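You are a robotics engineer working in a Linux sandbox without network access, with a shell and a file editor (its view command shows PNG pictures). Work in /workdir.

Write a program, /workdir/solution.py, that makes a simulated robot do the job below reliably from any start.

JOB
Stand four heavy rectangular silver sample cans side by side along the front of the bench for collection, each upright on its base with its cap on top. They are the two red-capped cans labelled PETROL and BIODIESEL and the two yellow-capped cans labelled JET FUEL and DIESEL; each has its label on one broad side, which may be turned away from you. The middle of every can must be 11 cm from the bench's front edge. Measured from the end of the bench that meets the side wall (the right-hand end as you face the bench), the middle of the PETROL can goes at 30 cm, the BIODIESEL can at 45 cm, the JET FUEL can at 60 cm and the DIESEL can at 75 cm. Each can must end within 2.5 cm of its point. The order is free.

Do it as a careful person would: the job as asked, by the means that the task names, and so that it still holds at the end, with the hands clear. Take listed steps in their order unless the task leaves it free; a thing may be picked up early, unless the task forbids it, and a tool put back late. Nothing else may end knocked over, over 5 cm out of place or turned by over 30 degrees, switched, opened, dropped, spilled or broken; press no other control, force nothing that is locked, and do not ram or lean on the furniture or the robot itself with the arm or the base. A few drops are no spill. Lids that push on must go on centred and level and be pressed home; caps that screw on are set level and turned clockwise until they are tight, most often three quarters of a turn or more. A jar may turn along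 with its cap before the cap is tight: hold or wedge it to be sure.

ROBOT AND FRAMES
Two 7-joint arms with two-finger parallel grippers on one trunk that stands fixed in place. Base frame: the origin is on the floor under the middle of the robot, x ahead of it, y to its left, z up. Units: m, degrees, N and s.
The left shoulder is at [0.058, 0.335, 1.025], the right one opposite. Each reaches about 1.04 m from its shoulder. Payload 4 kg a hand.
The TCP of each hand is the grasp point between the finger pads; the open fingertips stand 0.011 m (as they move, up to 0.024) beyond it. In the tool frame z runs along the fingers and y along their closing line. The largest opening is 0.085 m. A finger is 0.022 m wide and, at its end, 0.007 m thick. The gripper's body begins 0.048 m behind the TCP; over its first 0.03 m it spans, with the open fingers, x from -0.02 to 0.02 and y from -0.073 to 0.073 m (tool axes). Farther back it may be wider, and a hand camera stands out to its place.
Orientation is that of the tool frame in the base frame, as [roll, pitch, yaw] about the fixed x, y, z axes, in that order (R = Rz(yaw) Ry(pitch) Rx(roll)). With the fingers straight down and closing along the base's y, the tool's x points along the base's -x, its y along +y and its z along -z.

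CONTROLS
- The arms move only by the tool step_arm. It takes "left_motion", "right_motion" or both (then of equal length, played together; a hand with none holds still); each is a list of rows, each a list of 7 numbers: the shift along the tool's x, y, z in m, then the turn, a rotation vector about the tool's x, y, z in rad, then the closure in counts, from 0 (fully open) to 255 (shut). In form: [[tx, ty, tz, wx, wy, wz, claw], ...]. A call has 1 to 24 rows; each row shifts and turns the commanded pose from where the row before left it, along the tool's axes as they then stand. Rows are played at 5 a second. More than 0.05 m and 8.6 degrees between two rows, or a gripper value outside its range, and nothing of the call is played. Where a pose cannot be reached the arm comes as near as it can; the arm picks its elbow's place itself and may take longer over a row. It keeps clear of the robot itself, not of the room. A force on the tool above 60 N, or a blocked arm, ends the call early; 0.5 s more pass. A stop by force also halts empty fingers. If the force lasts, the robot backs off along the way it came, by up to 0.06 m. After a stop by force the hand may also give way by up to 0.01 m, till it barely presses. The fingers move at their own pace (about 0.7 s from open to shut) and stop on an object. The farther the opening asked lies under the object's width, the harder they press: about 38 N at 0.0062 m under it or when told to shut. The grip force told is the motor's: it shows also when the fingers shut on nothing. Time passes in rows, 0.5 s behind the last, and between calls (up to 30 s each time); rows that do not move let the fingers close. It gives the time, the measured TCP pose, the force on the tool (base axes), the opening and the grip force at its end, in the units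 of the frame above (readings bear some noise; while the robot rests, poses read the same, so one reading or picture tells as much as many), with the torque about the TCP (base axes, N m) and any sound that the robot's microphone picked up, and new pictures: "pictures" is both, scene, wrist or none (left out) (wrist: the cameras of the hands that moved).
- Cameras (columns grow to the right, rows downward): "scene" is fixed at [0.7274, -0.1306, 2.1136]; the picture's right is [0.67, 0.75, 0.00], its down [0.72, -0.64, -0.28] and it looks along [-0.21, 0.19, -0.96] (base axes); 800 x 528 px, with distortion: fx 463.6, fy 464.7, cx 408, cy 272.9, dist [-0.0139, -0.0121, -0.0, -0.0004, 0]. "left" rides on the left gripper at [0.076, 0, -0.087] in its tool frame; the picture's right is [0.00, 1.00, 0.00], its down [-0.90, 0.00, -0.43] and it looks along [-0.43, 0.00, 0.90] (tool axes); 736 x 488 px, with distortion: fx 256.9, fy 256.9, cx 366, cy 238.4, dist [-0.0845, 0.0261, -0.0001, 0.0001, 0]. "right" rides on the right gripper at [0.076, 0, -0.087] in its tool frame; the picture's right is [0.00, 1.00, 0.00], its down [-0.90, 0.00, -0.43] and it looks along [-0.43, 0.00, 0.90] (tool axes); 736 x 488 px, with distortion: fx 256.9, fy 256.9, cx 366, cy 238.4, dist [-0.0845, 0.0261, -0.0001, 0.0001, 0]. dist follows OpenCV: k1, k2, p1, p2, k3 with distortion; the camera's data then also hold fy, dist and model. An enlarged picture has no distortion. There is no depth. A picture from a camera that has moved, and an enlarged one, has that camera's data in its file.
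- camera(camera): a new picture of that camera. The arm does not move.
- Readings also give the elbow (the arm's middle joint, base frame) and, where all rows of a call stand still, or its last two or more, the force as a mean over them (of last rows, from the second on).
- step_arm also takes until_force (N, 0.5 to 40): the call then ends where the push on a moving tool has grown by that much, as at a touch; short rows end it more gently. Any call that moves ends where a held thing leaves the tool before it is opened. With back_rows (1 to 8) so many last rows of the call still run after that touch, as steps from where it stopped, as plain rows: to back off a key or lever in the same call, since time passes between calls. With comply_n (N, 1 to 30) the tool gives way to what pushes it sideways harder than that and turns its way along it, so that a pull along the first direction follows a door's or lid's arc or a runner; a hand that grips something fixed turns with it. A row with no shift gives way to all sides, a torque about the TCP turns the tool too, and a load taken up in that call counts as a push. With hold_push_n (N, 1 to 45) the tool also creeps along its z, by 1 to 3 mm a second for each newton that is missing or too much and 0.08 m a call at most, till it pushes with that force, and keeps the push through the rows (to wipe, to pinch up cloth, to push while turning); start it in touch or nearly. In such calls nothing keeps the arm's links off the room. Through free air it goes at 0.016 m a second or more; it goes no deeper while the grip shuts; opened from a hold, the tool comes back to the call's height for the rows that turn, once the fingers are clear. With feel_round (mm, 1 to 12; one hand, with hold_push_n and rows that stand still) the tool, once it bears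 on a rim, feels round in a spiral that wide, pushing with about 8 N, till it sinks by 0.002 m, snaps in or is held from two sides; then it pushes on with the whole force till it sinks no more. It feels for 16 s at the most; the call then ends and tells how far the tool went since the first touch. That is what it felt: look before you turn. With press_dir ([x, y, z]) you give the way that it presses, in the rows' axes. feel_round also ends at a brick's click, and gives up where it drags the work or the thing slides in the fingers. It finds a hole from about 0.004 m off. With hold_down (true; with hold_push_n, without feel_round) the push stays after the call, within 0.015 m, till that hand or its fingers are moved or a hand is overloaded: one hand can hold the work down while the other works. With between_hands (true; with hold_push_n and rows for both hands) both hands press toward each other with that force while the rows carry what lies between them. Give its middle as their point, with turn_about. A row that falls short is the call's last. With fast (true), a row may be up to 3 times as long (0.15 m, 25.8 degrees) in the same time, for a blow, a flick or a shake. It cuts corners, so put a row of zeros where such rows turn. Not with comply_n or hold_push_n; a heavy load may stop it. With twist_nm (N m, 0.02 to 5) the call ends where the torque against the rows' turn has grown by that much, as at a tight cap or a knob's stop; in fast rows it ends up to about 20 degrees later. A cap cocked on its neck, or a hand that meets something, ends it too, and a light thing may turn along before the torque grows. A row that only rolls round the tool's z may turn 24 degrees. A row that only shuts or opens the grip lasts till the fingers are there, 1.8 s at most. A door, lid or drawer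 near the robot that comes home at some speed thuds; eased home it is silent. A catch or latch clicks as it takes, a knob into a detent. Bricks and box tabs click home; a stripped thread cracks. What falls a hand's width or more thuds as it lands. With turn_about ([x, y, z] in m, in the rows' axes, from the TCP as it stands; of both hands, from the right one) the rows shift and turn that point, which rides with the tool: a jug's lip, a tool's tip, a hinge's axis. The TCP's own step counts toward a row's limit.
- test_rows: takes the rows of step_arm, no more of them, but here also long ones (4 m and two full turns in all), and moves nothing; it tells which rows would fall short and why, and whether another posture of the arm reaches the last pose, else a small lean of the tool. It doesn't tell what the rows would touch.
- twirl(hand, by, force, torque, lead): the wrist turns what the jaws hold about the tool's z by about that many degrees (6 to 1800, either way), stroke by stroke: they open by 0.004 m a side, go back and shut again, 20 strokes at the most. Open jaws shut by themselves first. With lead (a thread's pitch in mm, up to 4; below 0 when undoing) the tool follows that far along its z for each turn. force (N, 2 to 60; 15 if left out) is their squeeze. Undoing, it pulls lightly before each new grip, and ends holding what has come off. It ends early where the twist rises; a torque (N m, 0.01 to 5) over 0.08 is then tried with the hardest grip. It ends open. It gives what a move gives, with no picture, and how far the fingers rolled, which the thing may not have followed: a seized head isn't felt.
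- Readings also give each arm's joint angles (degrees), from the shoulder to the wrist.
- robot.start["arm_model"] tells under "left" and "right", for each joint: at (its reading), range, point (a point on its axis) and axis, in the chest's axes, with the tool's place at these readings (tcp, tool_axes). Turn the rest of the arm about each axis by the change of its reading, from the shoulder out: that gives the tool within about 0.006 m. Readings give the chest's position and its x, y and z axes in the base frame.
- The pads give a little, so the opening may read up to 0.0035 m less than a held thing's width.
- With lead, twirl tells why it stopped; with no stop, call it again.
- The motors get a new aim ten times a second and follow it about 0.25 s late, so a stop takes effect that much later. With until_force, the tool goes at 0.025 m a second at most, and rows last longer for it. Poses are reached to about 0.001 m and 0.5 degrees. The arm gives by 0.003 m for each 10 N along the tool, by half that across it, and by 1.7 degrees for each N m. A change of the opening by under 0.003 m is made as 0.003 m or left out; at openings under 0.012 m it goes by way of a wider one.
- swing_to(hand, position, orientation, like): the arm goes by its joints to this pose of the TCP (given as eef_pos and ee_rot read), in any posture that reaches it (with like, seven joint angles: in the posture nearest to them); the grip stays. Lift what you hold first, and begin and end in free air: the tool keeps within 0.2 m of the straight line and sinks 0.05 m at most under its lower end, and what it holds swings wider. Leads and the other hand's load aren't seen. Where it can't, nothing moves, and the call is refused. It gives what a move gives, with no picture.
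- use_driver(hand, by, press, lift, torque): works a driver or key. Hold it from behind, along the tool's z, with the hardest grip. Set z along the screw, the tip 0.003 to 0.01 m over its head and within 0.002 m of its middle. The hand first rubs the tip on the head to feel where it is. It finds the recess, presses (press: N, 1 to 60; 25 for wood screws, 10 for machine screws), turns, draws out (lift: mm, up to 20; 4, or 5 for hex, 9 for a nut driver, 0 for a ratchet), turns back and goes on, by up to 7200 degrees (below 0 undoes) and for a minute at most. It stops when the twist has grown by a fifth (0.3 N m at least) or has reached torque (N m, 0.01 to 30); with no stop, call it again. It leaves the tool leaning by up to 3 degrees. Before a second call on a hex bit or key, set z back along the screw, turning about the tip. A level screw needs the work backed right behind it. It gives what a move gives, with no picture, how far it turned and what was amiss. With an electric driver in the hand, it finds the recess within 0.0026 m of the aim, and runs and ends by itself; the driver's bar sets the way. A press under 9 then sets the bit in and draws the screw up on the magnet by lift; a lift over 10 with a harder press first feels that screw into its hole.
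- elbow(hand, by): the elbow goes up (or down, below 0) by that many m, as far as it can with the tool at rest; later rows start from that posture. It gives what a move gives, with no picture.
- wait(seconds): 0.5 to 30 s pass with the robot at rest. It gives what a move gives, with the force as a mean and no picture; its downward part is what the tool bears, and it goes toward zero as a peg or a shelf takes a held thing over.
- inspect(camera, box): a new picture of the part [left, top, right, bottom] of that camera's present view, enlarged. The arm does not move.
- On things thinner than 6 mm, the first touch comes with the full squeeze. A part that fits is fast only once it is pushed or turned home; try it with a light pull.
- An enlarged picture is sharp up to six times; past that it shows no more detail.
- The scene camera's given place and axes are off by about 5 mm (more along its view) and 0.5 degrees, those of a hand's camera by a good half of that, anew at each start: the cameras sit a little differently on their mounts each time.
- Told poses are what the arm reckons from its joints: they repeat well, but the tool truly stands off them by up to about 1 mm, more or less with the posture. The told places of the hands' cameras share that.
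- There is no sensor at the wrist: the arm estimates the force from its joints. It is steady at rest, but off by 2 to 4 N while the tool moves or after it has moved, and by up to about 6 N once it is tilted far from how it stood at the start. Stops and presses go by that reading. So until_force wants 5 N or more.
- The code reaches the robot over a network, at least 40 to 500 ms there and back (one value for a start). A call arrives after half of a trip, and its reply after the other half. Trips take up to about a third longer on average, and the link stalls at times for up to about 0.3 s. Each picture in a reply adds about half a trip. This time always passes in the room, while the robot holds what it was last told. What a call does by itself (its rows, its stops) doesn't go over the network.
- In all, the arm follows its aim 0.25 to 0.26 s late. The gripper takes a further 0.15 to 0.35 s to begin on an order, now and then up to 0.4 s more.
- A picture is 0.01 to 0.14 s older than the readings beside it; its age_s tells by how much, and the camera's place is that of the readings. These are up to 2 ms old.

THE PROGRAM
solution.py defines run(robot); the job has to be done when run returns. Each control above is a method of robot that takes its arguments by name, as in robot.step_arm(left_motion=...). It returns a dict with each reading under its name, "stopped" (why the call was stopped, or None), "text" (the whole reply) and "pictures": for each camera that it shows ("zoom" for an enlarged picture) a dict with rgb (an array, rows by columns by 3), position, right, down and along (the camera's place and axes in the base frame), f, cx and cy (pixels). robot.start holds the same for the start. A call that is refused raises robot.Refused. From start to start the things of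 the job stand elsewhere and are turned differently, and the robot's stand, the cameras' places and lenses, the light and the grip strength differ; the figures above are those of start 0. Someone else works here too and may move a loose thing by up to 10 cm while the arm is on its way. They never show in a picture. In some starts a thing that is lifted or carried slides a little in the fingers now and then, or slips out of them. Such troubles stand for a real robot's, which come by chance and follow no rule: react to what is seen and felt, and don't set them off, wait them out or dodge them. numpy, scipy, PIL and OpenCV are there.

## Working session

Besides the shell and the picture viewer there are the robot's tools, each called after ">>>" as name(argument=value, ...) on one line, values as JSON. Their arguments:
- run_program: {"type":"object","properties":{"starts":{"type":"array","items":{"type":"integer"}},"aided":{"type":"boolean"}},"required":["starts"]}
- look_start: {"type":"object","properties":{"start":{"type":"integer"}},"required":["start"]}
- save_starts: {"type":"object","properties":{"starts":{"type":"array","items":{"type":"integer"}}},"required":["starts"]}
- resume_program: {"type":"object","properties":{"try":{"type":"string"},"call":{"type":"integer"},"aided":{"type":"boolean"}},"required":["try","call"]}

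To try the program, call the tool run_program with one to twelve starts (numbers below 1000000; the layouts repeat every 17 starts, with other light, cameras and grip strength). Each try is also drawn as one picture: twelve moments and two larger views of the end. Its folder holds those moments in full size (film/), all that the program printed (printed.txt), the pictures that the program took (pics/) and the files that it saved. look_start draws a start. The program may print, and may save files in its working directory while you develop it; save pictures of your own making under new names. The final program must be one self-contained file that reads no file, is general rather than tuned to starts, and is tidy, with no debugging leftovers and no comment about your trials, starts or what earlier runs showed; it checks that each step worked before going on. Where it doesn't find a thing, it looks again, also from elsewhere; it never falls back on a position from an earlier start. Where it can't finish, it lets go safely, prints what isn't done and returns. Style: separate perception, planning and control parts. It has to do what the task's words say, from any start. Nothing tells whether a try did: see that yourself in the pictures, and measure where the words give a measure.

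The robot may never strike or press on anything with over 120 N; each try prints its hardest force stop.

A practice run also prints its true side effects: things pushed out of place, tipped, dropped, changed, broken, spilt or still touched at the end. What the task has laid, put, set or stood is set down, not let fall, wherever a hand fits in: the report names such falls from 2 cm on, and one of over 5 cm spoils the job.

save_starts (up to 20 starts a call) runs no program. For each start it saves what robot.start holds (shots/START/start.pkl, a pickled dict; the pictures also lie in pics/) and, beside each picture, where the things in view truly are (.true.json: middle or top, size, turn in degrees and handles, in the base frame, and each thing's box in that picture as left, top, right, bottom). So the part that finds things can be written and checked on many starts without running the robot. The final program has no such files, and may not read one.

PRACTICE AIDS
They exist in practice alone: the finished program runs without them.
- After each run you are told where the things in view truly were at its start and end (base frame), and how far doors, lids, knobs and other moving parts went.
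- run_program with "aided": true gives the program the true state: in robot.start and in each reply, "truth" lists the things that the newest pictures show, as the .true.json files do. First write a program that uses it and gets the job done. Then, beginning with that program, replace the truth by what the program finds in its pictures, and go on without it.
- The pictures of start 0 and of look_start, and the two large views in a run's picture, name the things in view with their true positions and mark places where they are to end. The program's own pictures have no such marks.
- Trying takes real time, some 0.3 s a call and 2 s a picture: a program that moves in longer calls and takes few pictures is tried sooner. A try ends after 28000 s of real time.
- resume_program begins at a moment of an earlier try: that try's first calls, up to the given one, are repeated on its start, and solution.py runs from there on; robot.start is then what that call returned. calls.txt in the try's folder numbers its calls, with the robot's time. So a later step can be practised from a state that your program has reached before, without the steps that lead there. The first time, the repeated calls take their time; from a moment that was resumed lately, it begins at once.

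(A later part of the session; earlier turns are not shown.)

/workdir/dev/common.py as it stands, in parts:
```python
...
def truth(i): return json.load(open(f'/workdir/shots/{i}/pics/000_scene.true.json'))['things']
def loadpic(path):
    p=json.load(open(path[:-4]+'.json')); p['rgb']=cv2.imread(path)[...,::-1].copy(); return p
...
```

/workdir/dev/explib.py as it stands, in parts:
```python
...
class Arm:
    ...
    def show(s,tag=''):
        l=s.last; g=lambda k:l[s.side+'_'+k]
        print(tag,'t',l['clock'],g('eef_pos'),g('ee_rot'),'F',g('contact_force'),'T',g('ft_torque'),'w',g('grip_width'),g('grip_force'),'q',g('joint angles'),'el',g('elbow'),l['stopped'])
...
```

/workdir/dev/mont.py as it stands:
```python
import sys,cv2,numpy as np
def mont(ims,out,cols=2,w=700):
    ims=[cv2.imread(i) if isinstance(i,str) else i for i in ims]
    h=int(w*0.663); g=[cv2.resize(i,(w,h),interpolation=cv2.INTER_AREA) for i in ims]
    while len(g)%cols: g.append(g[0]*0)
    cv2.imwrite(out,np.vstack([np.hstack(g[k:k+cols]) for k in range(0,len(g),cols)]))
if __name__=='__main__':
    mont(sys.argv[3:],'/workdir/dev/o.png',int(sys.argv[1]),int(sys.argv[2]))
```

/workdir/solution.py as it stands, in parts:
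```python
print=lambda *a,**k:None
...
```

View /workdir/dev/o.png

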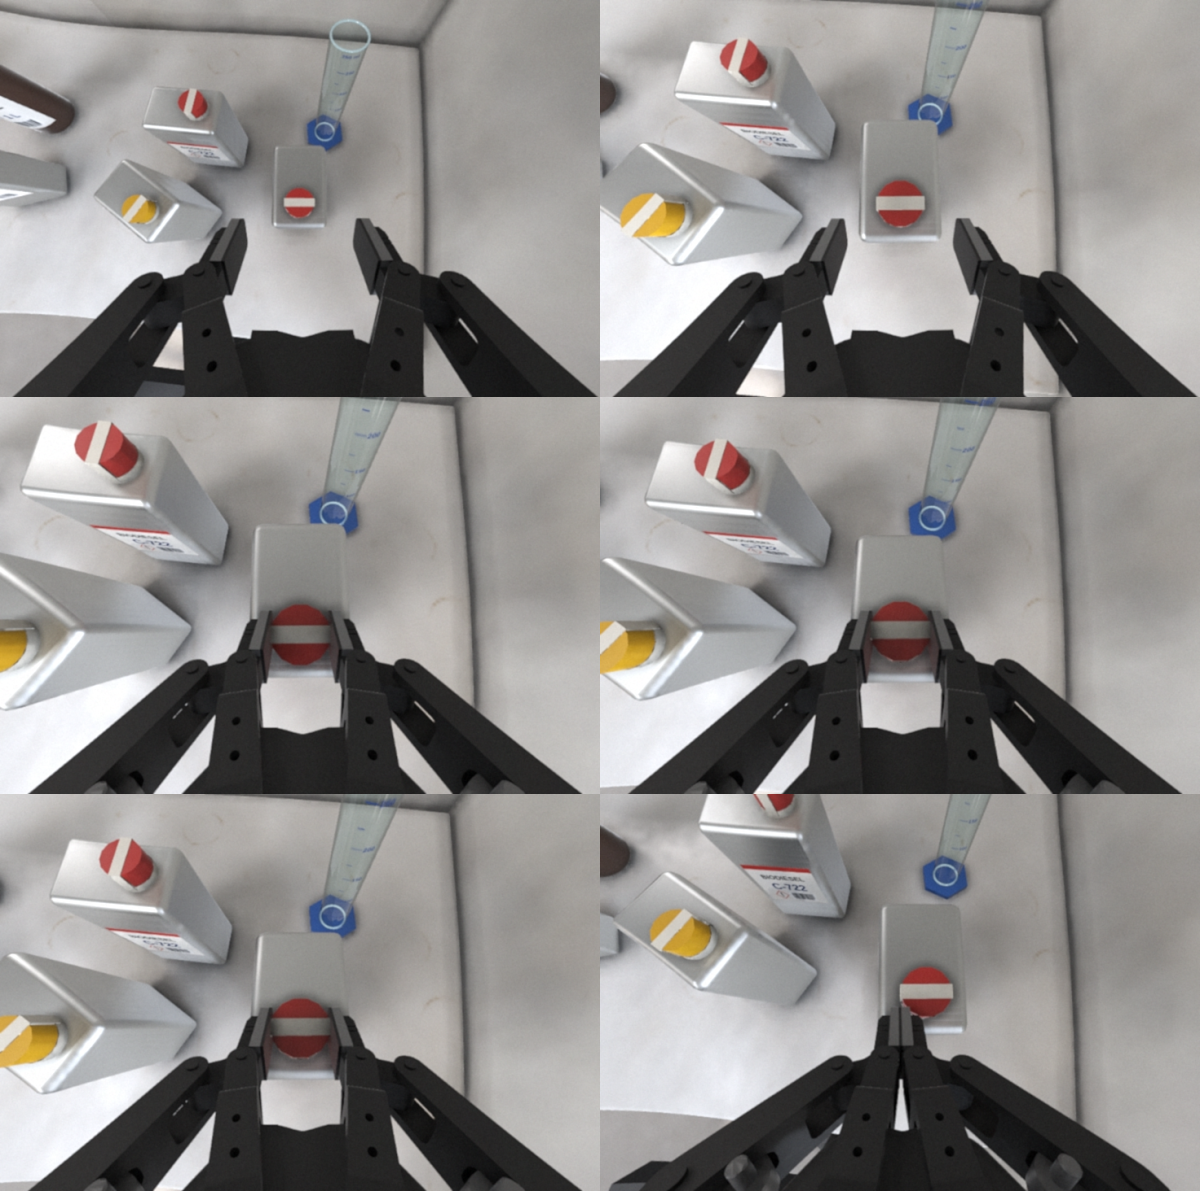

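>>> run_program(starts=[12,13,14,15,16,21,25,26,32,40], aided=true)

```text
start 12: the program ran to its end; ended at 34 s after 13 calls; force stops 0; side effects: none; picture: runs/008_start12/film.png
truly, at the start (base frame, m): sample can middle [0.529, 0.198, 1.092], turned -70.0 degrees; sample can middle [0.494, -0.3, 1.092], turned -175.0 degrees; sample can middle [0.511, -0.026, 1.092], turned -120.0 degrees; sample can middle [0.685, -0.048, 1.092], turned -92.0 degrees; measuring cylinder middle [0.704, -0.271, 1.12], turned -82.0 degrees
truly, at the end (base frame, m): sample can middle [0.529, 0.198, 1.092], turned -70.0 degrees; sample can middle [0.494, -0.3, 1.092], turned -175.0 degrees; sample can middle [0.511, -0.026, 1.092], turned -120.0 degrees; sample can middle [0.685, -0.048, 1.092], turned -92.0 degrees; measuring cylinder middle [0.704, -0.271, 1.12], turned -82.0 degrees

start 13: the program ran to its end; ended at 35 s after 13 calls; force stops 0; side effects: none; picture: runs/008_start13/film.png
truly, at the start (base frame, m): sample can middle [0.668, 0.245, 1.092], turned -70.0 degrees; sample can middle [0.687, -0.18, 1.092], turned -175.0 degrees; sample can middle [0.69, 0.096, 1.092], turned -120.0 degrees; sample can middle [0.846, 0.101, 1.092], turned -92.0 degrees
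truly, at the end (base frame, m): sample can middle [0.668, 0.245, 1.092], turned -70.0 degrees; sample can middle [0.687, -0.18, 1.092], turned -175.0 degrees; sample can middle [0.69, 0.096, 1.092], turned -120.0 degrees; sample can middle [0.846, 0.101, 1.092], turned -92.0 degrees

start 14: the program ran to its end; ended at 35 s after 13 calls; force stops 0; side effects: none; picture: runs/008_start14/film.png
truly, at the start (base frame, m): sample can middle [0.718, 0.173, 1.092], turned -70.0 degrees; sample can middle [0.744, -0.136, 1.092], turned -175.0 degrees; sample can middle [0.742, -0.008, 1.092], turned -120.0 degrees; sample can middle [0.873, 0.029, 1.092], turned -92.0 degrees
truly, at the end (base frame, m): sample can middle [0.718, 0.173, 1.092], turned -70.0 degrees; sample can middle [0.744, -0.136, 1.092], turned -175.0 degrees; sample can middle [0.742, -0.008, 1.092], turned -120.0 degrees; sample can middle [0.873, 0.029, 1.092], turned -92.0 degrees

start 15: the program ran to its end; ended at 37 s after 13 calls; force stops 0; side effects: none; picture: runs/008_start15/film.png
truly, at the start (base frame, m): sample can middle [0.691, 0.376, 1.092], turned -70.0 degrees; sample can middle [0.691, -0.099, 1.092], turned -175.0 degrees; sample can middle [0.72, 0.091, 1.092], turned -120.0 degrees; sample can middle [0.889, 0.043, 1.092], turned -92.0 degrees
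truly, at the end (base frame, m): sample can middle [0.691, 0.376, 1.092], turned -70.0 degrees; sample can middle [0.691, -0.099, 1.092], turned -175.0 degrees; sample can middle [0.72, 0.091, 1.092], turned -120.0 degrees; sample can middle [0.889, 0.043, 1.092], turned -92.0 degrees

start 16: the program ran to its end; ended at 38 s after 13 calls; force stops 0; side effects: none; picture: runs/008_start16/film.png
truly, at the start (base frame, m): sample can middle [0.759, 0.245, 1.092], turned -70.0 degrees; sample can middle [0.734, -0.17, 1.092], turned -175.0 degrees; sample can middle [0.74, 0.064, 1.092], turned -120.0 degrees; sample can middle [0.88, 0.079, 1.092], turned -92.0 degrees
truly, at the end (base frame, m): sample can middle [0.759, 0.245, 1.092], turned -70.0 degrees; sample can middle [0.734, -0.17, 1.092], turned -175.0 degrees; sample can middle [0.74, 0.064, 1.092], turned -120.0 degrees; sample can middle [0.88, 0.079, 1.092], turned -92.0 degrees

start 21: the program ran to its end; ended at 36 s after 13 calls; force stops 0; side effects: none; picture: runs/008_start21/film.png
truly, at the start (base frame, m): sample can middle [0.557, 0.322, 1.092], turned -70.0 degrees; sample can middle [0.554, -0.218, 1.092], turned -175.0 degrees; sample can middle [0.577, -0.033, 1.092], turned -120.0 degrees; sample can middle [0.711, -0.052, 1.092], turned -92.0 degrees; measuring cylinder middle [0.703, -0.271, 1.12], turned -82.0 degrees
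truly, at the end (base frame, m): sample can middle [0.557, 0.322, 1.092], turned -70.0 degrees; sample can middle [0.554, -0.218, 1.092], turned -175.0 degrees; sample can middle [0.577, -0.033, 1.092], turned -120.0 degrees; sample can middle [0.711, -0.052, 1.092], turned -92.0 degrees; measuring cylinder middle [0.703, -0.271, 1.12], turned -82.0 degrees

start 25: the program ran to its end; ended at 33 s after 13 calls; force stops 0; side effects: none; picture: runs/008_start25/film.png
truly, at the start (base frame, m): sample can middle [0.538, 0.316, 1.092], turned -70.0 degrees; sample can middle [0.55, -0.244, 1.092], turned -175.0 degrees; sample can middle [0.492, 0.084, 1.092], turned -120.0 degrees; sample can middle [0.704, 0.113, 1.092], turned -92.0 degrees; measuring cylinder middle [0.697, -0.171, 1.12], turned -82.0 degrees
truly, at the end (base frame, m): sample can middle [0.538, 0.316, 1.092], turned -70.0 degrees; sample can middle [0.55, -0.244, 1.092], turned -175.0 degrees; sample can middle [0.492, 0.084, 1.092], turned -120.0 degrees; sample can middle [0.704, 0.113, 1.092], turned -92.0 degrees; measuring cylinder middle [0.697, -0.171, 1.12], turned -82.0 degrees

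start 26: the program ran to its end; ended at 34 s after 13 calls; force stops 0; side effects: none; picture: runs/008_start26/film.png
truly, at the start (base frame, m): sample can middle [0.697, 0.464, 1.092], turned -70.0 degrees; sample can middle [0.688, -0.043, 1.092], turned -175.0 degrees; sample can middle [0.732, 0.106, 1.092], turned -120.0 degrees; sample can middle [0.861, 0.087, 1.092], turned -92.0 degrees
truly, at the end (base frame, m): sample can middle [0.697, 0.464, 1.092], turned -70.0 degrees; sample can middle [0.688, -0.043, 1.092], turned -175.0 degrees; sample can middle [0.732, 0.106, 1.092], turned -120.0 degrees; sample can middle [0.861, 0.087, 1.092], turned -92.0 degrees

start 32: the program ran to its end; ended at 33 s after 13 calls; force stops 0; side effects: none; picture: runs/008_start32/film.png
truly, at the start (base frame, m): sample can middle [0.691, 0.376, 1.092], turned -70.0 degrees; sample can middle [0.691, -0.099, 1.092], turned -175.0 degrees; sample can middle [0.72, 0.091, 1.092], turned -120.0 degrees; sample can middle [0.889, 0.043, 1.092], turned -92.0 degrees
truly, at the end (base frame, m): sample can middle [0.691, 0.376, 1.092], turned -70.0 degrees; sample can middle [0.691, -0.099, 1.092], turned -175.0 degrees; sample can middle [0.72, 0.091, 1.092], turned -120.0 degrees; sample can middle [0.889, 0.043, 1.092], turned -92.0 degrees

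start 40: the program ran to its end; ended at 41 s after 13 calls; force stops 0; side effects: none; picture: runs/008_start40/film.png
truly, at the start (base frame, m): sample can middle [0.706, 0.144, 1.092], turned -70.0 degrees; sample can middle [0.744, -0.3, 1.092], turned -175.0 degrees; sample can middle [0.714, -0.096, 1.092], turned -120.0 degrees; sample can middle [0.826, -0.088, 1.092], turned -92.0 degrees
truly, at the end (base frame, m): sample can middle [0.706, 0.144, 1.092], turned -70.0 degrees; sample can middle [0.744, -0.3, 1.092], turned -175.0 degrees; sample can middle [0.714, -0.096, 1.092], turned -120.0 degrees; sample can middle [0.826, -0.088, 1.092], turned -92.0 degrees
```

```bash
cd /workdir/dev; rm o.png; P=../runs/007_start; python3 mont.py 3 560 ${P}0/pics/007_right.png ${P}0/pics/008_right.png ${P}0/pics/016_left.png ${P}11/pics/007_right.png ${P}11/pics/015_left.png ${P}11/pics/016_left.png ${P}4/pics/007_right.png ${P}4/pics/010_right.png ${P}4/pics/014_left.png
```

```text
(no output)
```

View /workdir/dev/o.png

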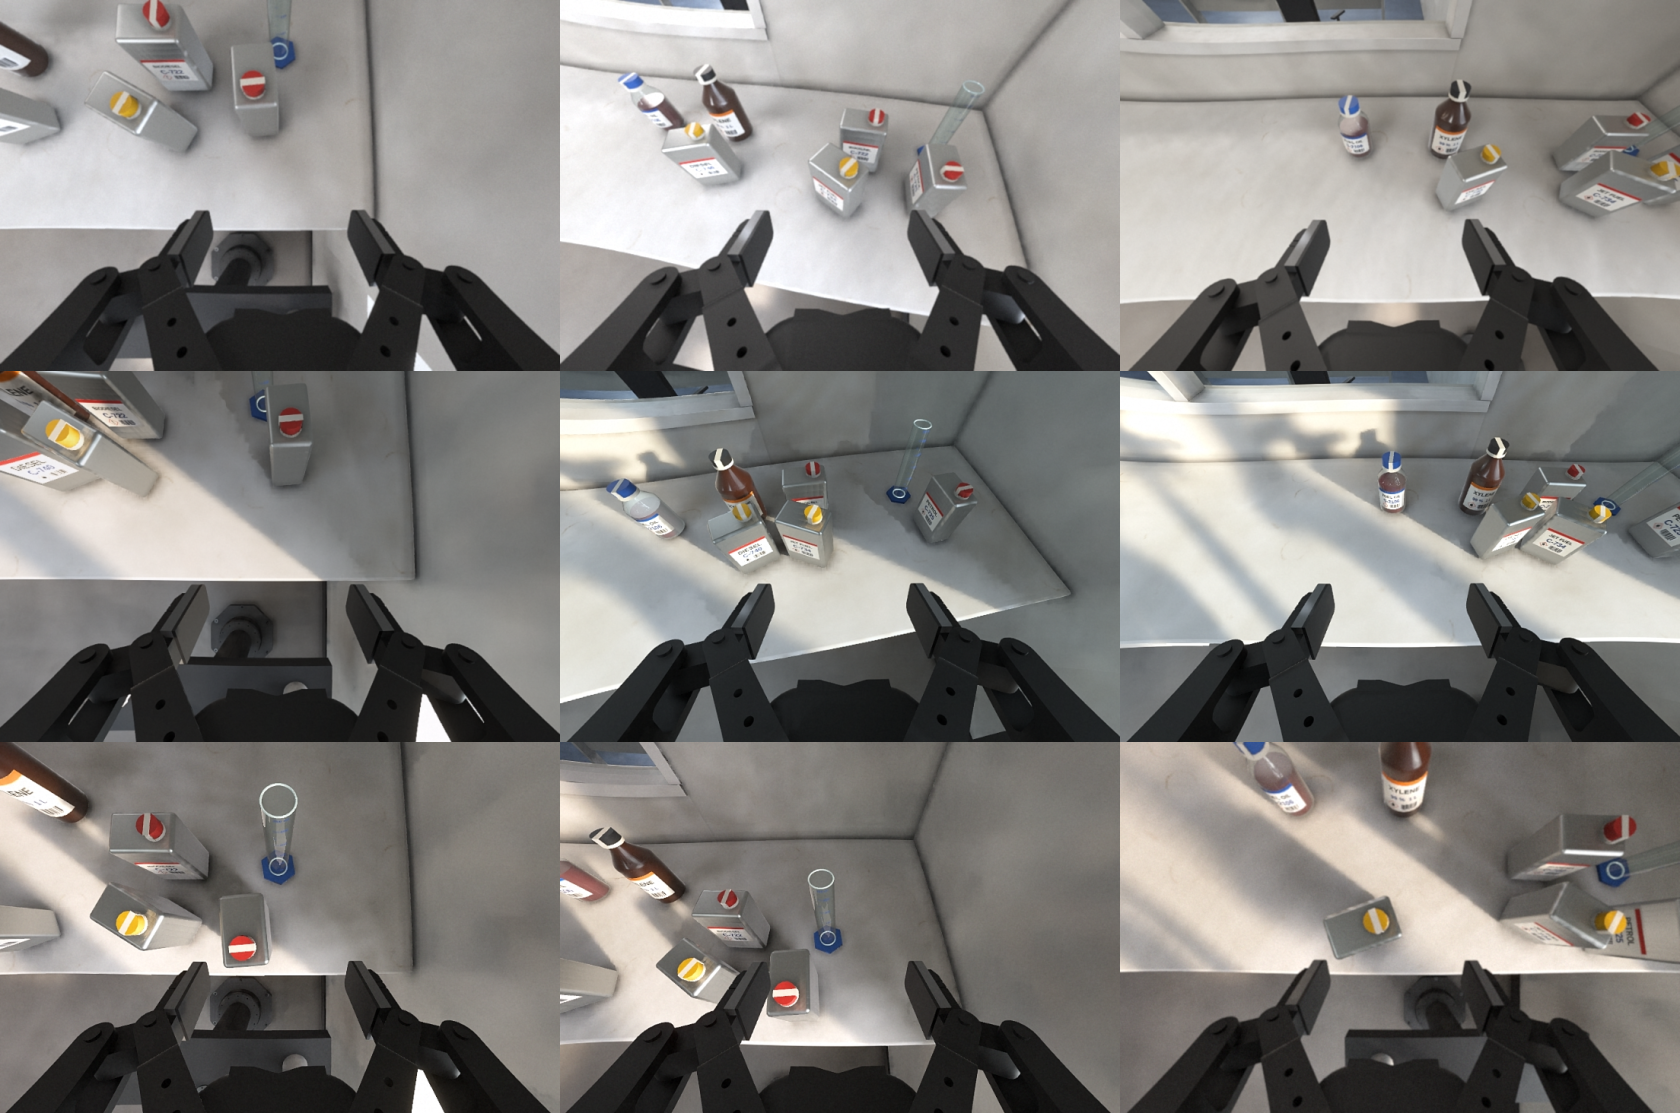

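```bash
cd /workdir/dev; cat > src/00_head.py <<'EOF'
"""Stand four labelled sample cans in a row along the front of the bench.

Perception finds the bench, the cans, their labels and the other things in the
pictures. Planning picks a can, a hand, a grip and a way that leads round
everything else just above the bench top. Control plays that way and checks
each step. The job repeats look - plan - move until a last look shows every can
on its point.

Units: m, N and radians, in the robot's base frame.
"""
import itertools
import math
from dataclasses import dataclass, field, replace

import cv2
import numpy as np
from PIL import Image, ImageDraw, ImageFont
from scipy import ndimage, optimize, sparse
from scipy.sparse import csgraph
from scipy.spatial.transform import Rotation

# The job: each label's cap colour and its distance from the bench's wall end.
ROW = {"PETROL": ("red", 0.30), "BIODIESEL": ("red", 0.45),
       "JET FUEL": ("yellow", 0.60), "DIESEL": ("yellow", 0.75)}
ROW_DEPTH = 0.11
TOLERANCE = 0.025

# Sizes of the bench and of a can. A can's own x runs along its length, towards the cap.
BENCH_Z = 1.0
HALF_LENGTH, HALF_WIDTH = 0.055, 0.035
BODY_TOP, CAP_TOP = BENCH_Z + 0.162, BENCH_Z + 0.185
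CAP_OFFSET, CAP_RADIUS, CAP_COLOURED = 0.025, 0.017, 0.017
SEAL_HALF_WIDTH = 0.0047
LABEL_HALF_WIDTH, LABEL_FOOT, LABEL_TOP = 0.044, BENCH_Z + 0.045, BENCH_Z + 0.116

UP = np.array([0.0, 0.0, 1.0])
EOF
cat > src/10_geometry.py <<'EOF'


# ---------------------------------------------------------------------------
# Geometry and what is known of the bench
# ---------------------------------------------------------------------------

def heading(angle):
    """The level unit vector(s) at an angle from the base's x."""
    return np.stack([np.cos(angle), np.sin(angle)], axis=-1)


def wrap(angle, period=2 * math.pi):
    return (angle + period / 2) % period - period / 2


def turned(xy, angle):
    """Level vectors turned about the vertical."""
    xy, c, s = np.asarray(xy), np.cos(angle), np.sin(angle)
    return np.stack([c * xy[..., 0] - s * xy[..., 1], s * xy[..., 0] + c * xy[..., 1]], axis=-1)


def at_height(xy, z):
    xy = np.asarray(xy, float)
    return np.stack(np.broadcast_arrays(xy[..., 0], xy[..., 1], z), axis=-1)


def level_grid(xs, ys):
    return np.stack(np.meshgrid(xs, ys, indexing="ij"), axis=-1)


def gap_of(*excesses):
    """Signed distance to a solid, from how far a point lies beyond each of its bounds."""
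    outside = np.sqrt(sum(np.maximum(e, 0) ** 2 for e in excesses))
    return outside + np.minimum(np.maximum.reduce(np.broadcast_arrays(*excesses)), 0)


@dataclass(eq=False)
class Can:
    colour: str
    xy: np.ndarray
    yaw: float
    name: str = None

    @property
    def cap(self):
        return self.xy + CAP_OFFSET * heading(self.yaw)

    def place(self, local):
        """Level points of the can's own frame, in the base frame."""
        return self.xy + turned(local, self.yaw)

    def gap(self, points):
        local = turned(points[..., :2] - self.xy, -self.yaw)
        x, y, z = local[..., 0], local[..., 1], points[..., 2]
        body = gap_of(abs(x) - HALF_LENGTH, abs(y) - HALF_WIDTH, z - BODY_TOP)
        return np.minimum(body, gap_of(np.hypot(x - CAP_OFFSET, y) - CAP_RADIUS, z - CAP_TOP))

    def hides(self, eye, points, margin=0.0):
        """Whether the can stands between an eye and these points."""
        origin = np.append(turned(eye[:2] - self.xy, -self.yaw), eye[2])
        ray = at_height(turned(points[..., :2] - eye[:2], -self.yaw), points[..., 2] - eye[2]) + 1e-9
        hidden = False
        for low, high in (([-HALF_LENGTH, -HALF_WIDTH, BENCH_Z], [HALF_LENGTH, HALF_WIDTH, BODY_TOP]),
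                          ([CAP_OFFSET - CAP_RADIUS, -CAP_RADIUS, BODY_TOP],
                           [CAP_OFFSET + CAP_RADIUS, CAP_RADIUS, CAP_TOP])):
            a, b = (np.array(low) - margin - origin) / ray, (np.array(high) + margin - origin) / ray
            enter, leave = np.minimum(a, b).max(-1), np.maximum(a, b).min(-1)
            hidden = hidden | ((enter < leave) & (enter < 1) & (leave > 0))
        return hidden


@dataclass(eq=False)
class Thing:
    """Anything else that stands on the bench, as an upright cylinder round it."""
    xy: np.ndarray
    radius: float
    top: float
    marks: np.ndarray

    def gap(self, points):
        return gap_of(np.linalg.norm(points[..., :2] - self.xy, axis=-1) - self.radius, points[..., 2] - self.top)


@dataclass
class Bench:
    """The front corner at the side wall, and the way that leads into the bench from its front edge."""
    corner: np.ndarray
    yaw: float

    def local(self, xy):
        """[distance from the front edge, distance from the wall end]."""
        return turned(xy - self.corner, -self.yaw)

    def place(self, local):
        return self.corner + turned(local, self.yaw)

    def goal(self, name):
        return self.place([ROW_DEPTH, ROW[name][1]])


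@dataclass
class World:
    bench: Bench
    cans: list = field(default_factory=list)
    things: list = field(default_factory=list)

    def miss(self, can):
        """How far a can stands from its point."""
        return math.inf if can.name is None else float(np.linalg.norm(can.xy - self.bench.goal(can.name)))

    def others(self, can=None):
        return [other for other in self.cans + self.things if other is not can]
EOF
cat > src/20_view.py <<'EOF'


# ---------------------------------------------------------------------------
# Perception
# ---------------------------------------------------------------------------

# Outline of the open gripper as its own camera sees it, in tangents of the view angle.
GRIPPER_OUTLINE = np.array([[-1.55, 1.15], [-1.0, 0.40], [-0.75, 0.33], [-0.46, 0.09], [-0.30, 0.09],
                            [-0.30, 0.58], [0.30, 0.58], [0.30, 0.09], [0.46, 0.09], [0.75, 0.33],
                            [1.0, 0.40], [1.55, 1.15]])


class View:
    """One picture, its colours balanced, with the camera that took it."""

    def __init__(self, picture, on_hand):
        self.on_hand = on_hand
        self.eye = np.array(picture["position"], float)
        self.axes = np.array([picture[k] for k in ("right", "down", "along")], float)
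        self.focal = np.array([picture["f"], picture.get("fy", picture["f"])], float)
        self.centre = np.array([picture["cx"], picture["cy"]], float)
        self.dist = np.array(picture.get("dist", np.zeros(5)), float)
        rgb = np.asarray(picture["rgb"], np.float32)
        self.size = np.array(rgb.shape[1::-1])
        pixels = rgb[::4, ::4].reshape(-1, 3)
        lit = pixels[pixels.mean(1) >= np.percentile(pixels.mean(1), 35)] + 1
        self.rgb = rgb / np.median(lit / lit.mean(1, keepdims=True), axis=0)
        self.grey = self.rgb.mean(2)
        self.level = float(np.median(lit.mean(1)))
        self.clear = np.ones(rgb.shape[:2], np.float32)
        if on_hand:
            outline = np.clip(self.distort(GRIPPER_OUTLINE), -30000, 30000)
            cv2.fillPoly(self.clear, [outline.round().astype(np.int32)], 0.0)

    def distort(self, tangents):
        k1, k2, p1, p2, k3 = self.dist
        x, y = tangents[..., 0], tangents[..., 1]
        r2 = x * x + y * y
        radial = 1 + r2 * (k1 + r2 * (k2 + r2 * k3))
        bent = np.stack([x * radial + 2 * p1 * x * y + p2 * (r2 + 2 * x * x),
                         y * radial + 2 * p2 * x * y + p1 * (r2 + 2 * y * y)], axis=-1)
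        return bent * self.focal + self.centre

    def project(self, points):
        """Pixels of base-frame points; far outside the picture for what the lens cannot see."""
        local = (points - self.eye) @ self.axes.T
        tangents = local[..., :2] / np.maximum(local[..., 2:], 1e-4)
        widest = 1.3 * np.linalg.norm((abs(self.centre - self.size / 2) + self.size / 2) / self.focal)
        return np.where(np.linalg.norm(tangents, axis=-1, keepdims=True) < widest, self.distort(tangents), -1e4)

    def sample(self, image, points):
        """The image's values where these points appear."""
        pixels = self.project(points).astype(np.float32)
        maps = pixels.reshape(-1, pixels.shape[-2], 2)
        values = cv2.remap(image, maps[..., 0], maps[..., 1], cv2.INTER_LINEAR)
        return values.reshape(points.shape[:-1] + image.shape[2:])

    def sees(self, points, cans=(), margin=0.0):
        seen = self.sample(self.clear, points) > 0.99
        for can in cans:
            seen &= ~can.hides(self.eye, points, margin)
        return seen

    def doubt(self, point):
        """The level error to expect in a place that is taken from this picture."""
        offset = point - self.eye
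        distance = np.linalg.norm(offset)
        return (0.002 + 0.007 * distance) * distance / max(-offset[2], 0.05)


def colour_map(rgb, colour):
    """How surely each pixel has a cap's colour, from 0 to 1."""
    r, g, b = np.moveaxis(rgb, -1, 0) + 4
    if colour == "red":
        return np.clip(((r - np.maximum(g, b)) / r - 0.08) / 0.32, 0, 1) * np.clip((0.5 - (g - b) / np.maximum(r - b, 1)) / 0.2, 0, 1)
    return np.clip(((g - b) / r - 0.10) / 0.32, 0, 1) * np.clip(((g - b) / np.maximum(r - b, 1) - 0.4) / 0.2, 0, 1)
EOF
cat > src/22_cans.py <<'EOF'


@dataclass(eq=False)
class Sighting:
    """A cap in one picture. Its seal gives the can's yaw but for half a turn."""
    view: View
    colour: str
    xy: np.ndarray
    yaw: float
    fit: float

    @property
    def doubt(self):
        return self.view.doubt(at_height(self.xy, CAP_TOP))


def cap_picture(grid, eye, xy, yaw, blur):
    """Where a cap shows its colour, on a grid in the plane of its top."""
    offset, ray = grid - xy, (grid - eye[:2]) * CAP_COLOURED / (eye[2] - CAP_TOP)
    reach = np.maximum((ray * ray).sum(-1), 1e-12)
    nearest = -(offset * ray).sum(-1) / reach
    miss = np.linalg.norm(offset + np.clip(nearest, 0, 1)[..., None] * ray, axis=-1)
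    chord = np.sqrt(np.maximum(nearest ** 2 - ((offset * offset).sum(-1) - CAP_RADIUS ** 2) / reach, 0))
    hit = offset + np.clip(nearest - chord, 0, 1)[..., None] * ray
    off_seal = abs(hit @ heading(yaw)) - SEAL_HALF_WIDTH
    return (1 + np.tanh((CAP_RADIUS - miss) / blur)) * (1 + np.tanh(off_seal / blur)) / 4


def fit_cap(view, colour, coloured, guess):
    """Fit the picture of a cap to a coloured patch; None where too little of it is in view."""
    steps = np.arange(-0.042, 0.0421, 0.0015)
    grid = guess + level_grid(steps, steps)
    points = at_height(grid, CAP_TOP)
    seen, observed = view.sees(points), view.sample(coloured, points)
    grid, observed = grid[seen], observed[seen]
    if observed.sum() < 60:
        return None

    def misfit(pose, blur, every=1):
        model = cap_picture(grid[::every], view.eye, guess + pose[:2] * 0.01, pose[2], blur)
        gain = np.clip(model @ observed[::every] / max(model @ model, 1e-9), 0.6, 1.1)
        return gain * model - observed[::every]

    starts = [np.array([0.0, 0.0, yaw]) for yaw in np.arange(0, math.pi, math.pi / 8)]
    start = min(starts, key=lambda pose: (misfit(pose, 0.003, 2) ** 2).sum())
    rough = optimize.least_squares(misfit, start, args=(0.003, 2), max_nfev=12, ftol=1e-3).x
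    blur = max(0.001, 1.1 * np.linalg.norm(at_height(guess, CAP_TOP) - view.eye) / view.focal[0])
    pose = optimize.least_squares(misfit, rough, args=(blur,), max_nfev=12, ftol=1e-3).x
    xy = guess + pose[:2] * 0.01
    if view.sees(at_height(xy + CAP_RADIUS * heading(np.arange(0, 6.2, 0.4)), CAP_TOP)).mean() < 0.8:
        return None
    model = cap_picture(grid, view.eye, xy, pose[2], blur)
    near = np.linalg.norm(grid - xy, axis=-1) < CAP_RADIUS + 0.010
    if model[near].std() < 1e-3 or observed[near].std() < 1e-3:
        return None
    return Sighting(view, colour, xy, pose[2], float(np.corrcoef(model[near], observed[near])[0, 1]))


def find_caps(view, least_fit=0.85):
    """All red and yellow caps in a picture that look as they would on upright cans."""
    step = 0.003
    grid = level_grid(np.arange(0.35, 1.15, step), np.arange(-0.75, 0.85, step))
    points = at_height(grid, CAP_TOP)
    found = []
    for colour in ("red", "yellow"):
        coloured = colour_map(view.rgb, colour) * view.clear
        share = cv2.GaussianBlur(view.sample(coloured, points), (0, 0), 0.6 * CAP_RADIUS / step)
        peaks = np.argwhere((share > 0.25) & (share == ndimage.maximum_filter(share, 9)))
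        for i, j in sorted(peaks, key=lambda peak: -share[tuple(peak)])[:12]:
            lean = (grid[i, j] - view.eye[:2]) * CAP_COLOURED / (view.eye[2] - CAP_TOP)
            cap = fit_cap(view, colour, coloured, grid[i, j] + lean / 2)
            if cap and cap.fit > least_fit and all(np.linalg.norm(cap.xy - other.xy) > 0.02 for other in found):
                found.append(cap)
    return found


def outline_score(view, can):
    """How well the outline of a can's top follows edges in the picture."""
    across = np.arange(-0.008, 0.0081, 0.001)
    shade = np.log(view.grey + 10)
    score = 0.0
    for normal, half, along in (((1, 0), HALF_LENGTH, (-0.027, 0.027)), ((-1, 0), HALF_LENGTH, (-0.027, 0.027)),
                                ((0, 1), HALF_WIDTH, (-0.048, -0.012)), ((0, -1), HALF_WIDTH, (-0.048, -0.012))):
        normal = np.array(normal, float)
        local = (half - 0.002 + across)[:, None, None] * normal + np.linspace(*along, 14)[:, None] * abs(normal[::-1])
        points = at_height(can.place(local), BODY_TOP - 0.002)
        if view.sees(points).all():
            profile = view.sample(shade, points)
            score += min(abs(np.median(profile[3:] - profile[:-3], axis=1)).max(), 0.2)
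    return score


def can_from(sightings):
    """The can under a cap that one or more pictures show."""
    weights = np.array([s.doubt for s in sightings]) ** -2
    cap = np.average([s.xy for s in sightings], axis=0, weights=weights)
    yaw = np.angle(weights @ np.exp(2j * np.array([s.yaw for s in sightings]))) / 2

    def support(yaw):
        return sum(outline_score(s.view, Can(s.colour, s.xy - CAP_OFFSET * heading(yaw), yaw)) for s in sightings)

    yaw = max((yaw, yaw + math.pi), key=support)
    return Can(sightings[0].colour, cap - CAP_OFFSET * heading(yaw), wrap(yaw))


def group_caps(sightings):
    """Sightings of the same cap, best first."""
    groups = []
    for cap in sorted(sightings, key=lambda s: s.doubt):
        for group in groups:
            first = group[0]
            if first.colour == cap.colour and np.linalg.norm(first.xy - cap.xy) < 0.012 + 1.2 * cap.doubt:
                group.append(cap)
                break
        else:
            groups.append([cap])
    return groups
EOF
cat > ds.py <<'EOF'
import glob,re,sys,time,os,numpy as np,cv2
sys.path.insert(0,'/workdir/dev')
from common import loadpic,truth,load
np.set_printoptions(precision=3,suppress=True,linewidth=200)
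import types
def src():
    m=types.ModuleType('sol'); sys.modules['sol']=m
    exec(compile(''.join(open(f).read() for f in sorted(glob.glob('/workdir/dev/src/*.py'))),'sol','exec'),m.__dict__); return m
S=src()
RUNS=sorted(glob.glob('/workdir/runs/00[78]_start*'),key=lambda r:int(r.split('start')[1]))
def views(r):
    return [S.View(loadpic(f),'scene' not in f) for f in sorted(glob.glob(r+'/pics/*.png')) if '/000_' not in f]
NAMES=['DIESEL','PETROL','JET FUEL','BIODIESEL']
def cans(n):
    return [S.Can(S.ROW[nm][0],np.array(t['centre'][:2]),np.radians(t['yaw']),nm) for t,nm in zip(truth(n%17),NAMES)]
def num(r): return int(r.split('start')[1])
EOF
cat > t4.py <<'EOF'
from ds import *
T=[];F=[];E=[];M=[];miss=0
t0=time.time()
for r in RUNS:
    cs=cans(num(r)); alls=[]
    for k,v in enumerate(views(r)):
        f=S.find_caps(v,0.5)
        for c in cs:
            if v.sees(S.at_height(c.cap+0.02*S.heading(np.arange(6.)),S.CAP_TOP)).all() and not any(np.linalg.norm(s.xy-c.cap)<0.03 and s.fit>0.85 for s in f): print('miss',num(r),k,c.name,[round(s.fit,2) for s in f if np.linalg.norm(s.xy-c.cap)<0.03])
        for s in f:
            c=min(cs,key=lambda c:np.linalg.norm(c.cap-s.xy)); d=s.xy-c.cap
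            if np.linalg.norm(d)<0.03 and c.colour==s.colour:
                T.append(s.fit); rad=(c.cap-v.eye[:2])/(v.eye[2]-S.CAP_TOP)
                if s.fit>0.85:
                    a=S.outline_score(v,S.Can('',s.xy-0.025*S.heading(c.yaw),c.yaw))-S.outline_score(v,S.Can('',s.xy+0.025*S.heading(c.yaw),c.yaw+np.pi))
                    E.append([k,*(d*1000),np.degrees(S.wrap(s.yaw-c.yaw,np.pi)),s.doubt*1000,a,*rad,*S.heading(c.yaw)])
            else: F.append((round(s.fit,2),num(r),k,s.colour,s.xy))
        alls+=[s for s in f if s.fit>0.85]
    for g in S.group_caps(alls):
        c=S.can_from(g); t=min(cs,key=lambda t:np.linalg.norm(t.xy-c.xy)); M.append([len(g),*(c.xy-t.xy)*1000,np.degrees(S.wrap(c.yaw-t.yaw))])
print('time',time.time()-t0)
print('true fit pct',np.percentile(T,[0,1,5,20,50])); print(sorted(F,key=lambda f:-f[0])[:6])
E=np.array(E);M=np.array(M)
for k in range(7): e=E[E[:,0]==k]; print(k,len(e),'mean',e[:,1:5].mean(0),'std',e[:,1:4].std(0),'max',abs(e[:,1:4]).max(0),'flip',(e[:,5]<0).mean())
print('merged',len(M),M.mean(0),M.std(0),abs(M).max(0),M[:,0].min())
e=E[E[:,0]>0]; A=np.c_[np.r_[e[:,6],e[:,7]],np.r_[e[:,8],e[:,9]]]; print('dz,doffset',np.linalg.lstsq(A,np.r_[e[:,1],e[:,2]],rcond=None)[0])
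EOF
python3 t4.py
```

```text
miss 16 2 DIESEL [0.53]
time 53.19223356246948
true fit pct [0.521 0.927 0.951 0.966 0.977]
[(0.8, 16, 6, 'red', array([0.857, 0.275])), (0.78, 6, 6, 'red', array([0.859, 0.275])), (0.78, 11, 6, 'red', array([0.896, 0.257])), (0.75, 11, 5, 'red', array([0.904, 0.243])), (0.74, 1, 2, 'red', array([0.897, 0.296])), (0.74, 2, 6, 'red', array([0.858, 0.271]))]
0 88 mean [-0.084 -3.294  0.201  9.281] std [5.796 7.94  0.458] max [14.269 17.776  1.641] flip 0.0
1 57 mean [ 1.254  1.379 -0.032  6.56 ] std [3.409 3.693 0.587] max [ 9.909 18.283  1.605] flip 0.017543859649122806
2 78 mean [ 2.368  0.738 -0.102  7.377] std [3.912 3.453 0.677] max [16.387 21.461  1.862] flip 0.0
3 67 mean [ 2.064  2.117 -0.271  9.14 ] std [3.879 3.903 0.878] max [15.005 17.173  2.557] flip 0.05970149253731343
4 54 mean [ 2.168 -1.462  0.309  6.871] std [2.611 3.591 0.675] max [ 6.3   10.157  1.786] flip 0.0
5 75 mean [ 3.1   -0.173 -0.153  7.457] std [3.486 3.444 0.728] max [11.162  9.152  2.44 ] flip 0.0
6 44 mean [ 2.871 -2.718  0.362 11.841] std [3.042 3.714 0.816] max [ 8.434 10.426  1.911] flip 0.0
merged 89 [ 5.202  1.686 -0.534 -2.002] [ 1.274  3.045  3.056 18.863] [  7.     14.686  25.246 178.935] 1.0
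dz,doffset [ 2.646 -0.13 ]
```

```bash
cd /workdir/dev; cat > t5.py <<'EOF'
from ds import *
D=[]
for r in RUNS[::2]:
    for v in views(r)[1:]:
        m={c:S.colour_map(v.rgb,c)*v.clear for c in ('red','yellow')}
        for c in cans(num(r)):
            if v.sees(S.at_height(c.cap+0.03*S.heading(np.arange(6.)),S.CAP_TOP)).all(): D.append((v,c,m[c.colour]))
def ev():
    E=[]
    for v,c,m in D:
        s=S.fit_cap(v,c.colour,m,c.cap)
        if s: E.append([s.fit,*(s.xy-c.cap)*1000,*((c.cap-v.eye[:2])/(v.eye[2]-S.CAP_TOP)),*S.heading(c.yaw),c.colour=='red'])
    e=np.array(E); o=[]
    for col in (1,0):
        f=e[e[:,7]==col]; A=np.c_[np.r_[f[:,3],f[:,4]],np.r_[f[:,3]*0+1,f[:,3]*0],np.r_[f[:,3]*0,f[:,3]*0+1]]; y=np.r_[f[:,1],f[:,2]]; x=np.linalg.lstsq(A,y,rcond=None)[0]
        o+=[np.median(f[:,0]),*x,(y-A@x).std()]
    return np.array(o)
for k,vals in (('CAP_COLOURED',(0.017,0.015,0.013,0.011)),('CAP_RADIUS',(0.016,0.017,0.018)),('SEAL_HALF_WIDTH',(0.004,0.0047,0.0054))):
    best=[]
    for x in vals:
        setattr(S,k,x); e=ev(); print(k,x,e); best.append((e[0]+e[5],x))
    setattr(S,k,max(best)[1])
EOF
python3 t5.py
```

```text
CAP_COLOURED 0.017 [0.976 1.312 0.548 0.027 3.527 0.971 0.747 0.43  0.314 3.395]
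CAP_COLOURED 0.015 [0.982 0.874 0.434 0.048 3.489 0.978 0.331 0.326 0.333 3.334]
CAP_COLOURED 0.013 [ 0.981  0.345  0.33   0.067  3.472  0.979 -0.226  0.228  0.342  3.301]
CAP_COLOURED 0.011 [ 0.97  -0.13   0.224  0.093  3.49   0.969 -0.75   0.113  0.335  3.291]
CAP_RADIUS 0.016 [ 0.955  0.367  0.333  0.067  3.48   0.965 -0.24   0.219  0.326  3.304]
CAP_RADIUS 0.017 [ 0.981  0.345  0.33   0.067  3.472  0.979 -0.226  0.228  0.342  3.301]
CAP_RADIUS 0.018 [ 0.975  0.343  0.31   0.078  3.469  0.964 -0.194  0.229  0.362  3.311]
SEAL_HALF_WIDTH 0.004 [ 0.965  0.325  0.365  0.057  3.47   0.959 -0.26   0.268  0.331  3.302]
SEAL_HALF_WIDTH 0.0047 [ 0.981  0.345  0.33   0.067  3.472  0.979 -0.226  0.228  0.342  3.301]
SEAL_HALF_WIDTH 0.0054 [ 0.982  0.352  0.297  0.076  3.474  0.985 -0.213  0.204  0.349  3.302]
```

```bash
cd /workdir/dev; sed -i 's/0.025, 0.017, 0.017/0.025, 0.017, 0.0135/; s/SEAL_HALF_WIDTH = 0.0047/SEAL_HALF_WIDTH = 0.005/' src/00_head.py; cat > t6.py <<'EOF'
from ds import *
def toolframe(v):
    y=v.axes[0]; a=np.radians(25.5); z=np.cos(a)*v.axes[2]-np.sin(a)*v.axes[1]; x=np.cross(y,z); R=np.c_[x,y,z]
    return v.eye-R@[0.076,0,-0.087],R
if __name__=='__main__':
  out=[]
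  for r,k in ((RUNS[0],2),(RUNS[3],5),(RUNS[8],2)):
    v=views(r)[k]; p,R=toolframe(v); s=5
    im=cv2.resize(np.clip(v.rgb,0,255).astype(np.uint8)[255:345,210:530],None,fx=s,fy=s,interpolation=cv2.INTER_CUBIC)
    for sg in (-1,1):
        P=np.array([[x,sg*y,z] for x in (-0.011,0.011) for y in (0.0426,0.0496) for z in (0.011,-0.0265)])
        for u in v.project(p+P@R.T): cv2.circle(im,tuple(((u-[210,255]+0.5)*s).astype(int).tolist()),3,(255,0,0),-1)
    out.append(im)
  cv2.imwrite('o.png',np.vstack(out)[...,::-1])
EOF
python3 t6.py
```

```text
(no output)
```

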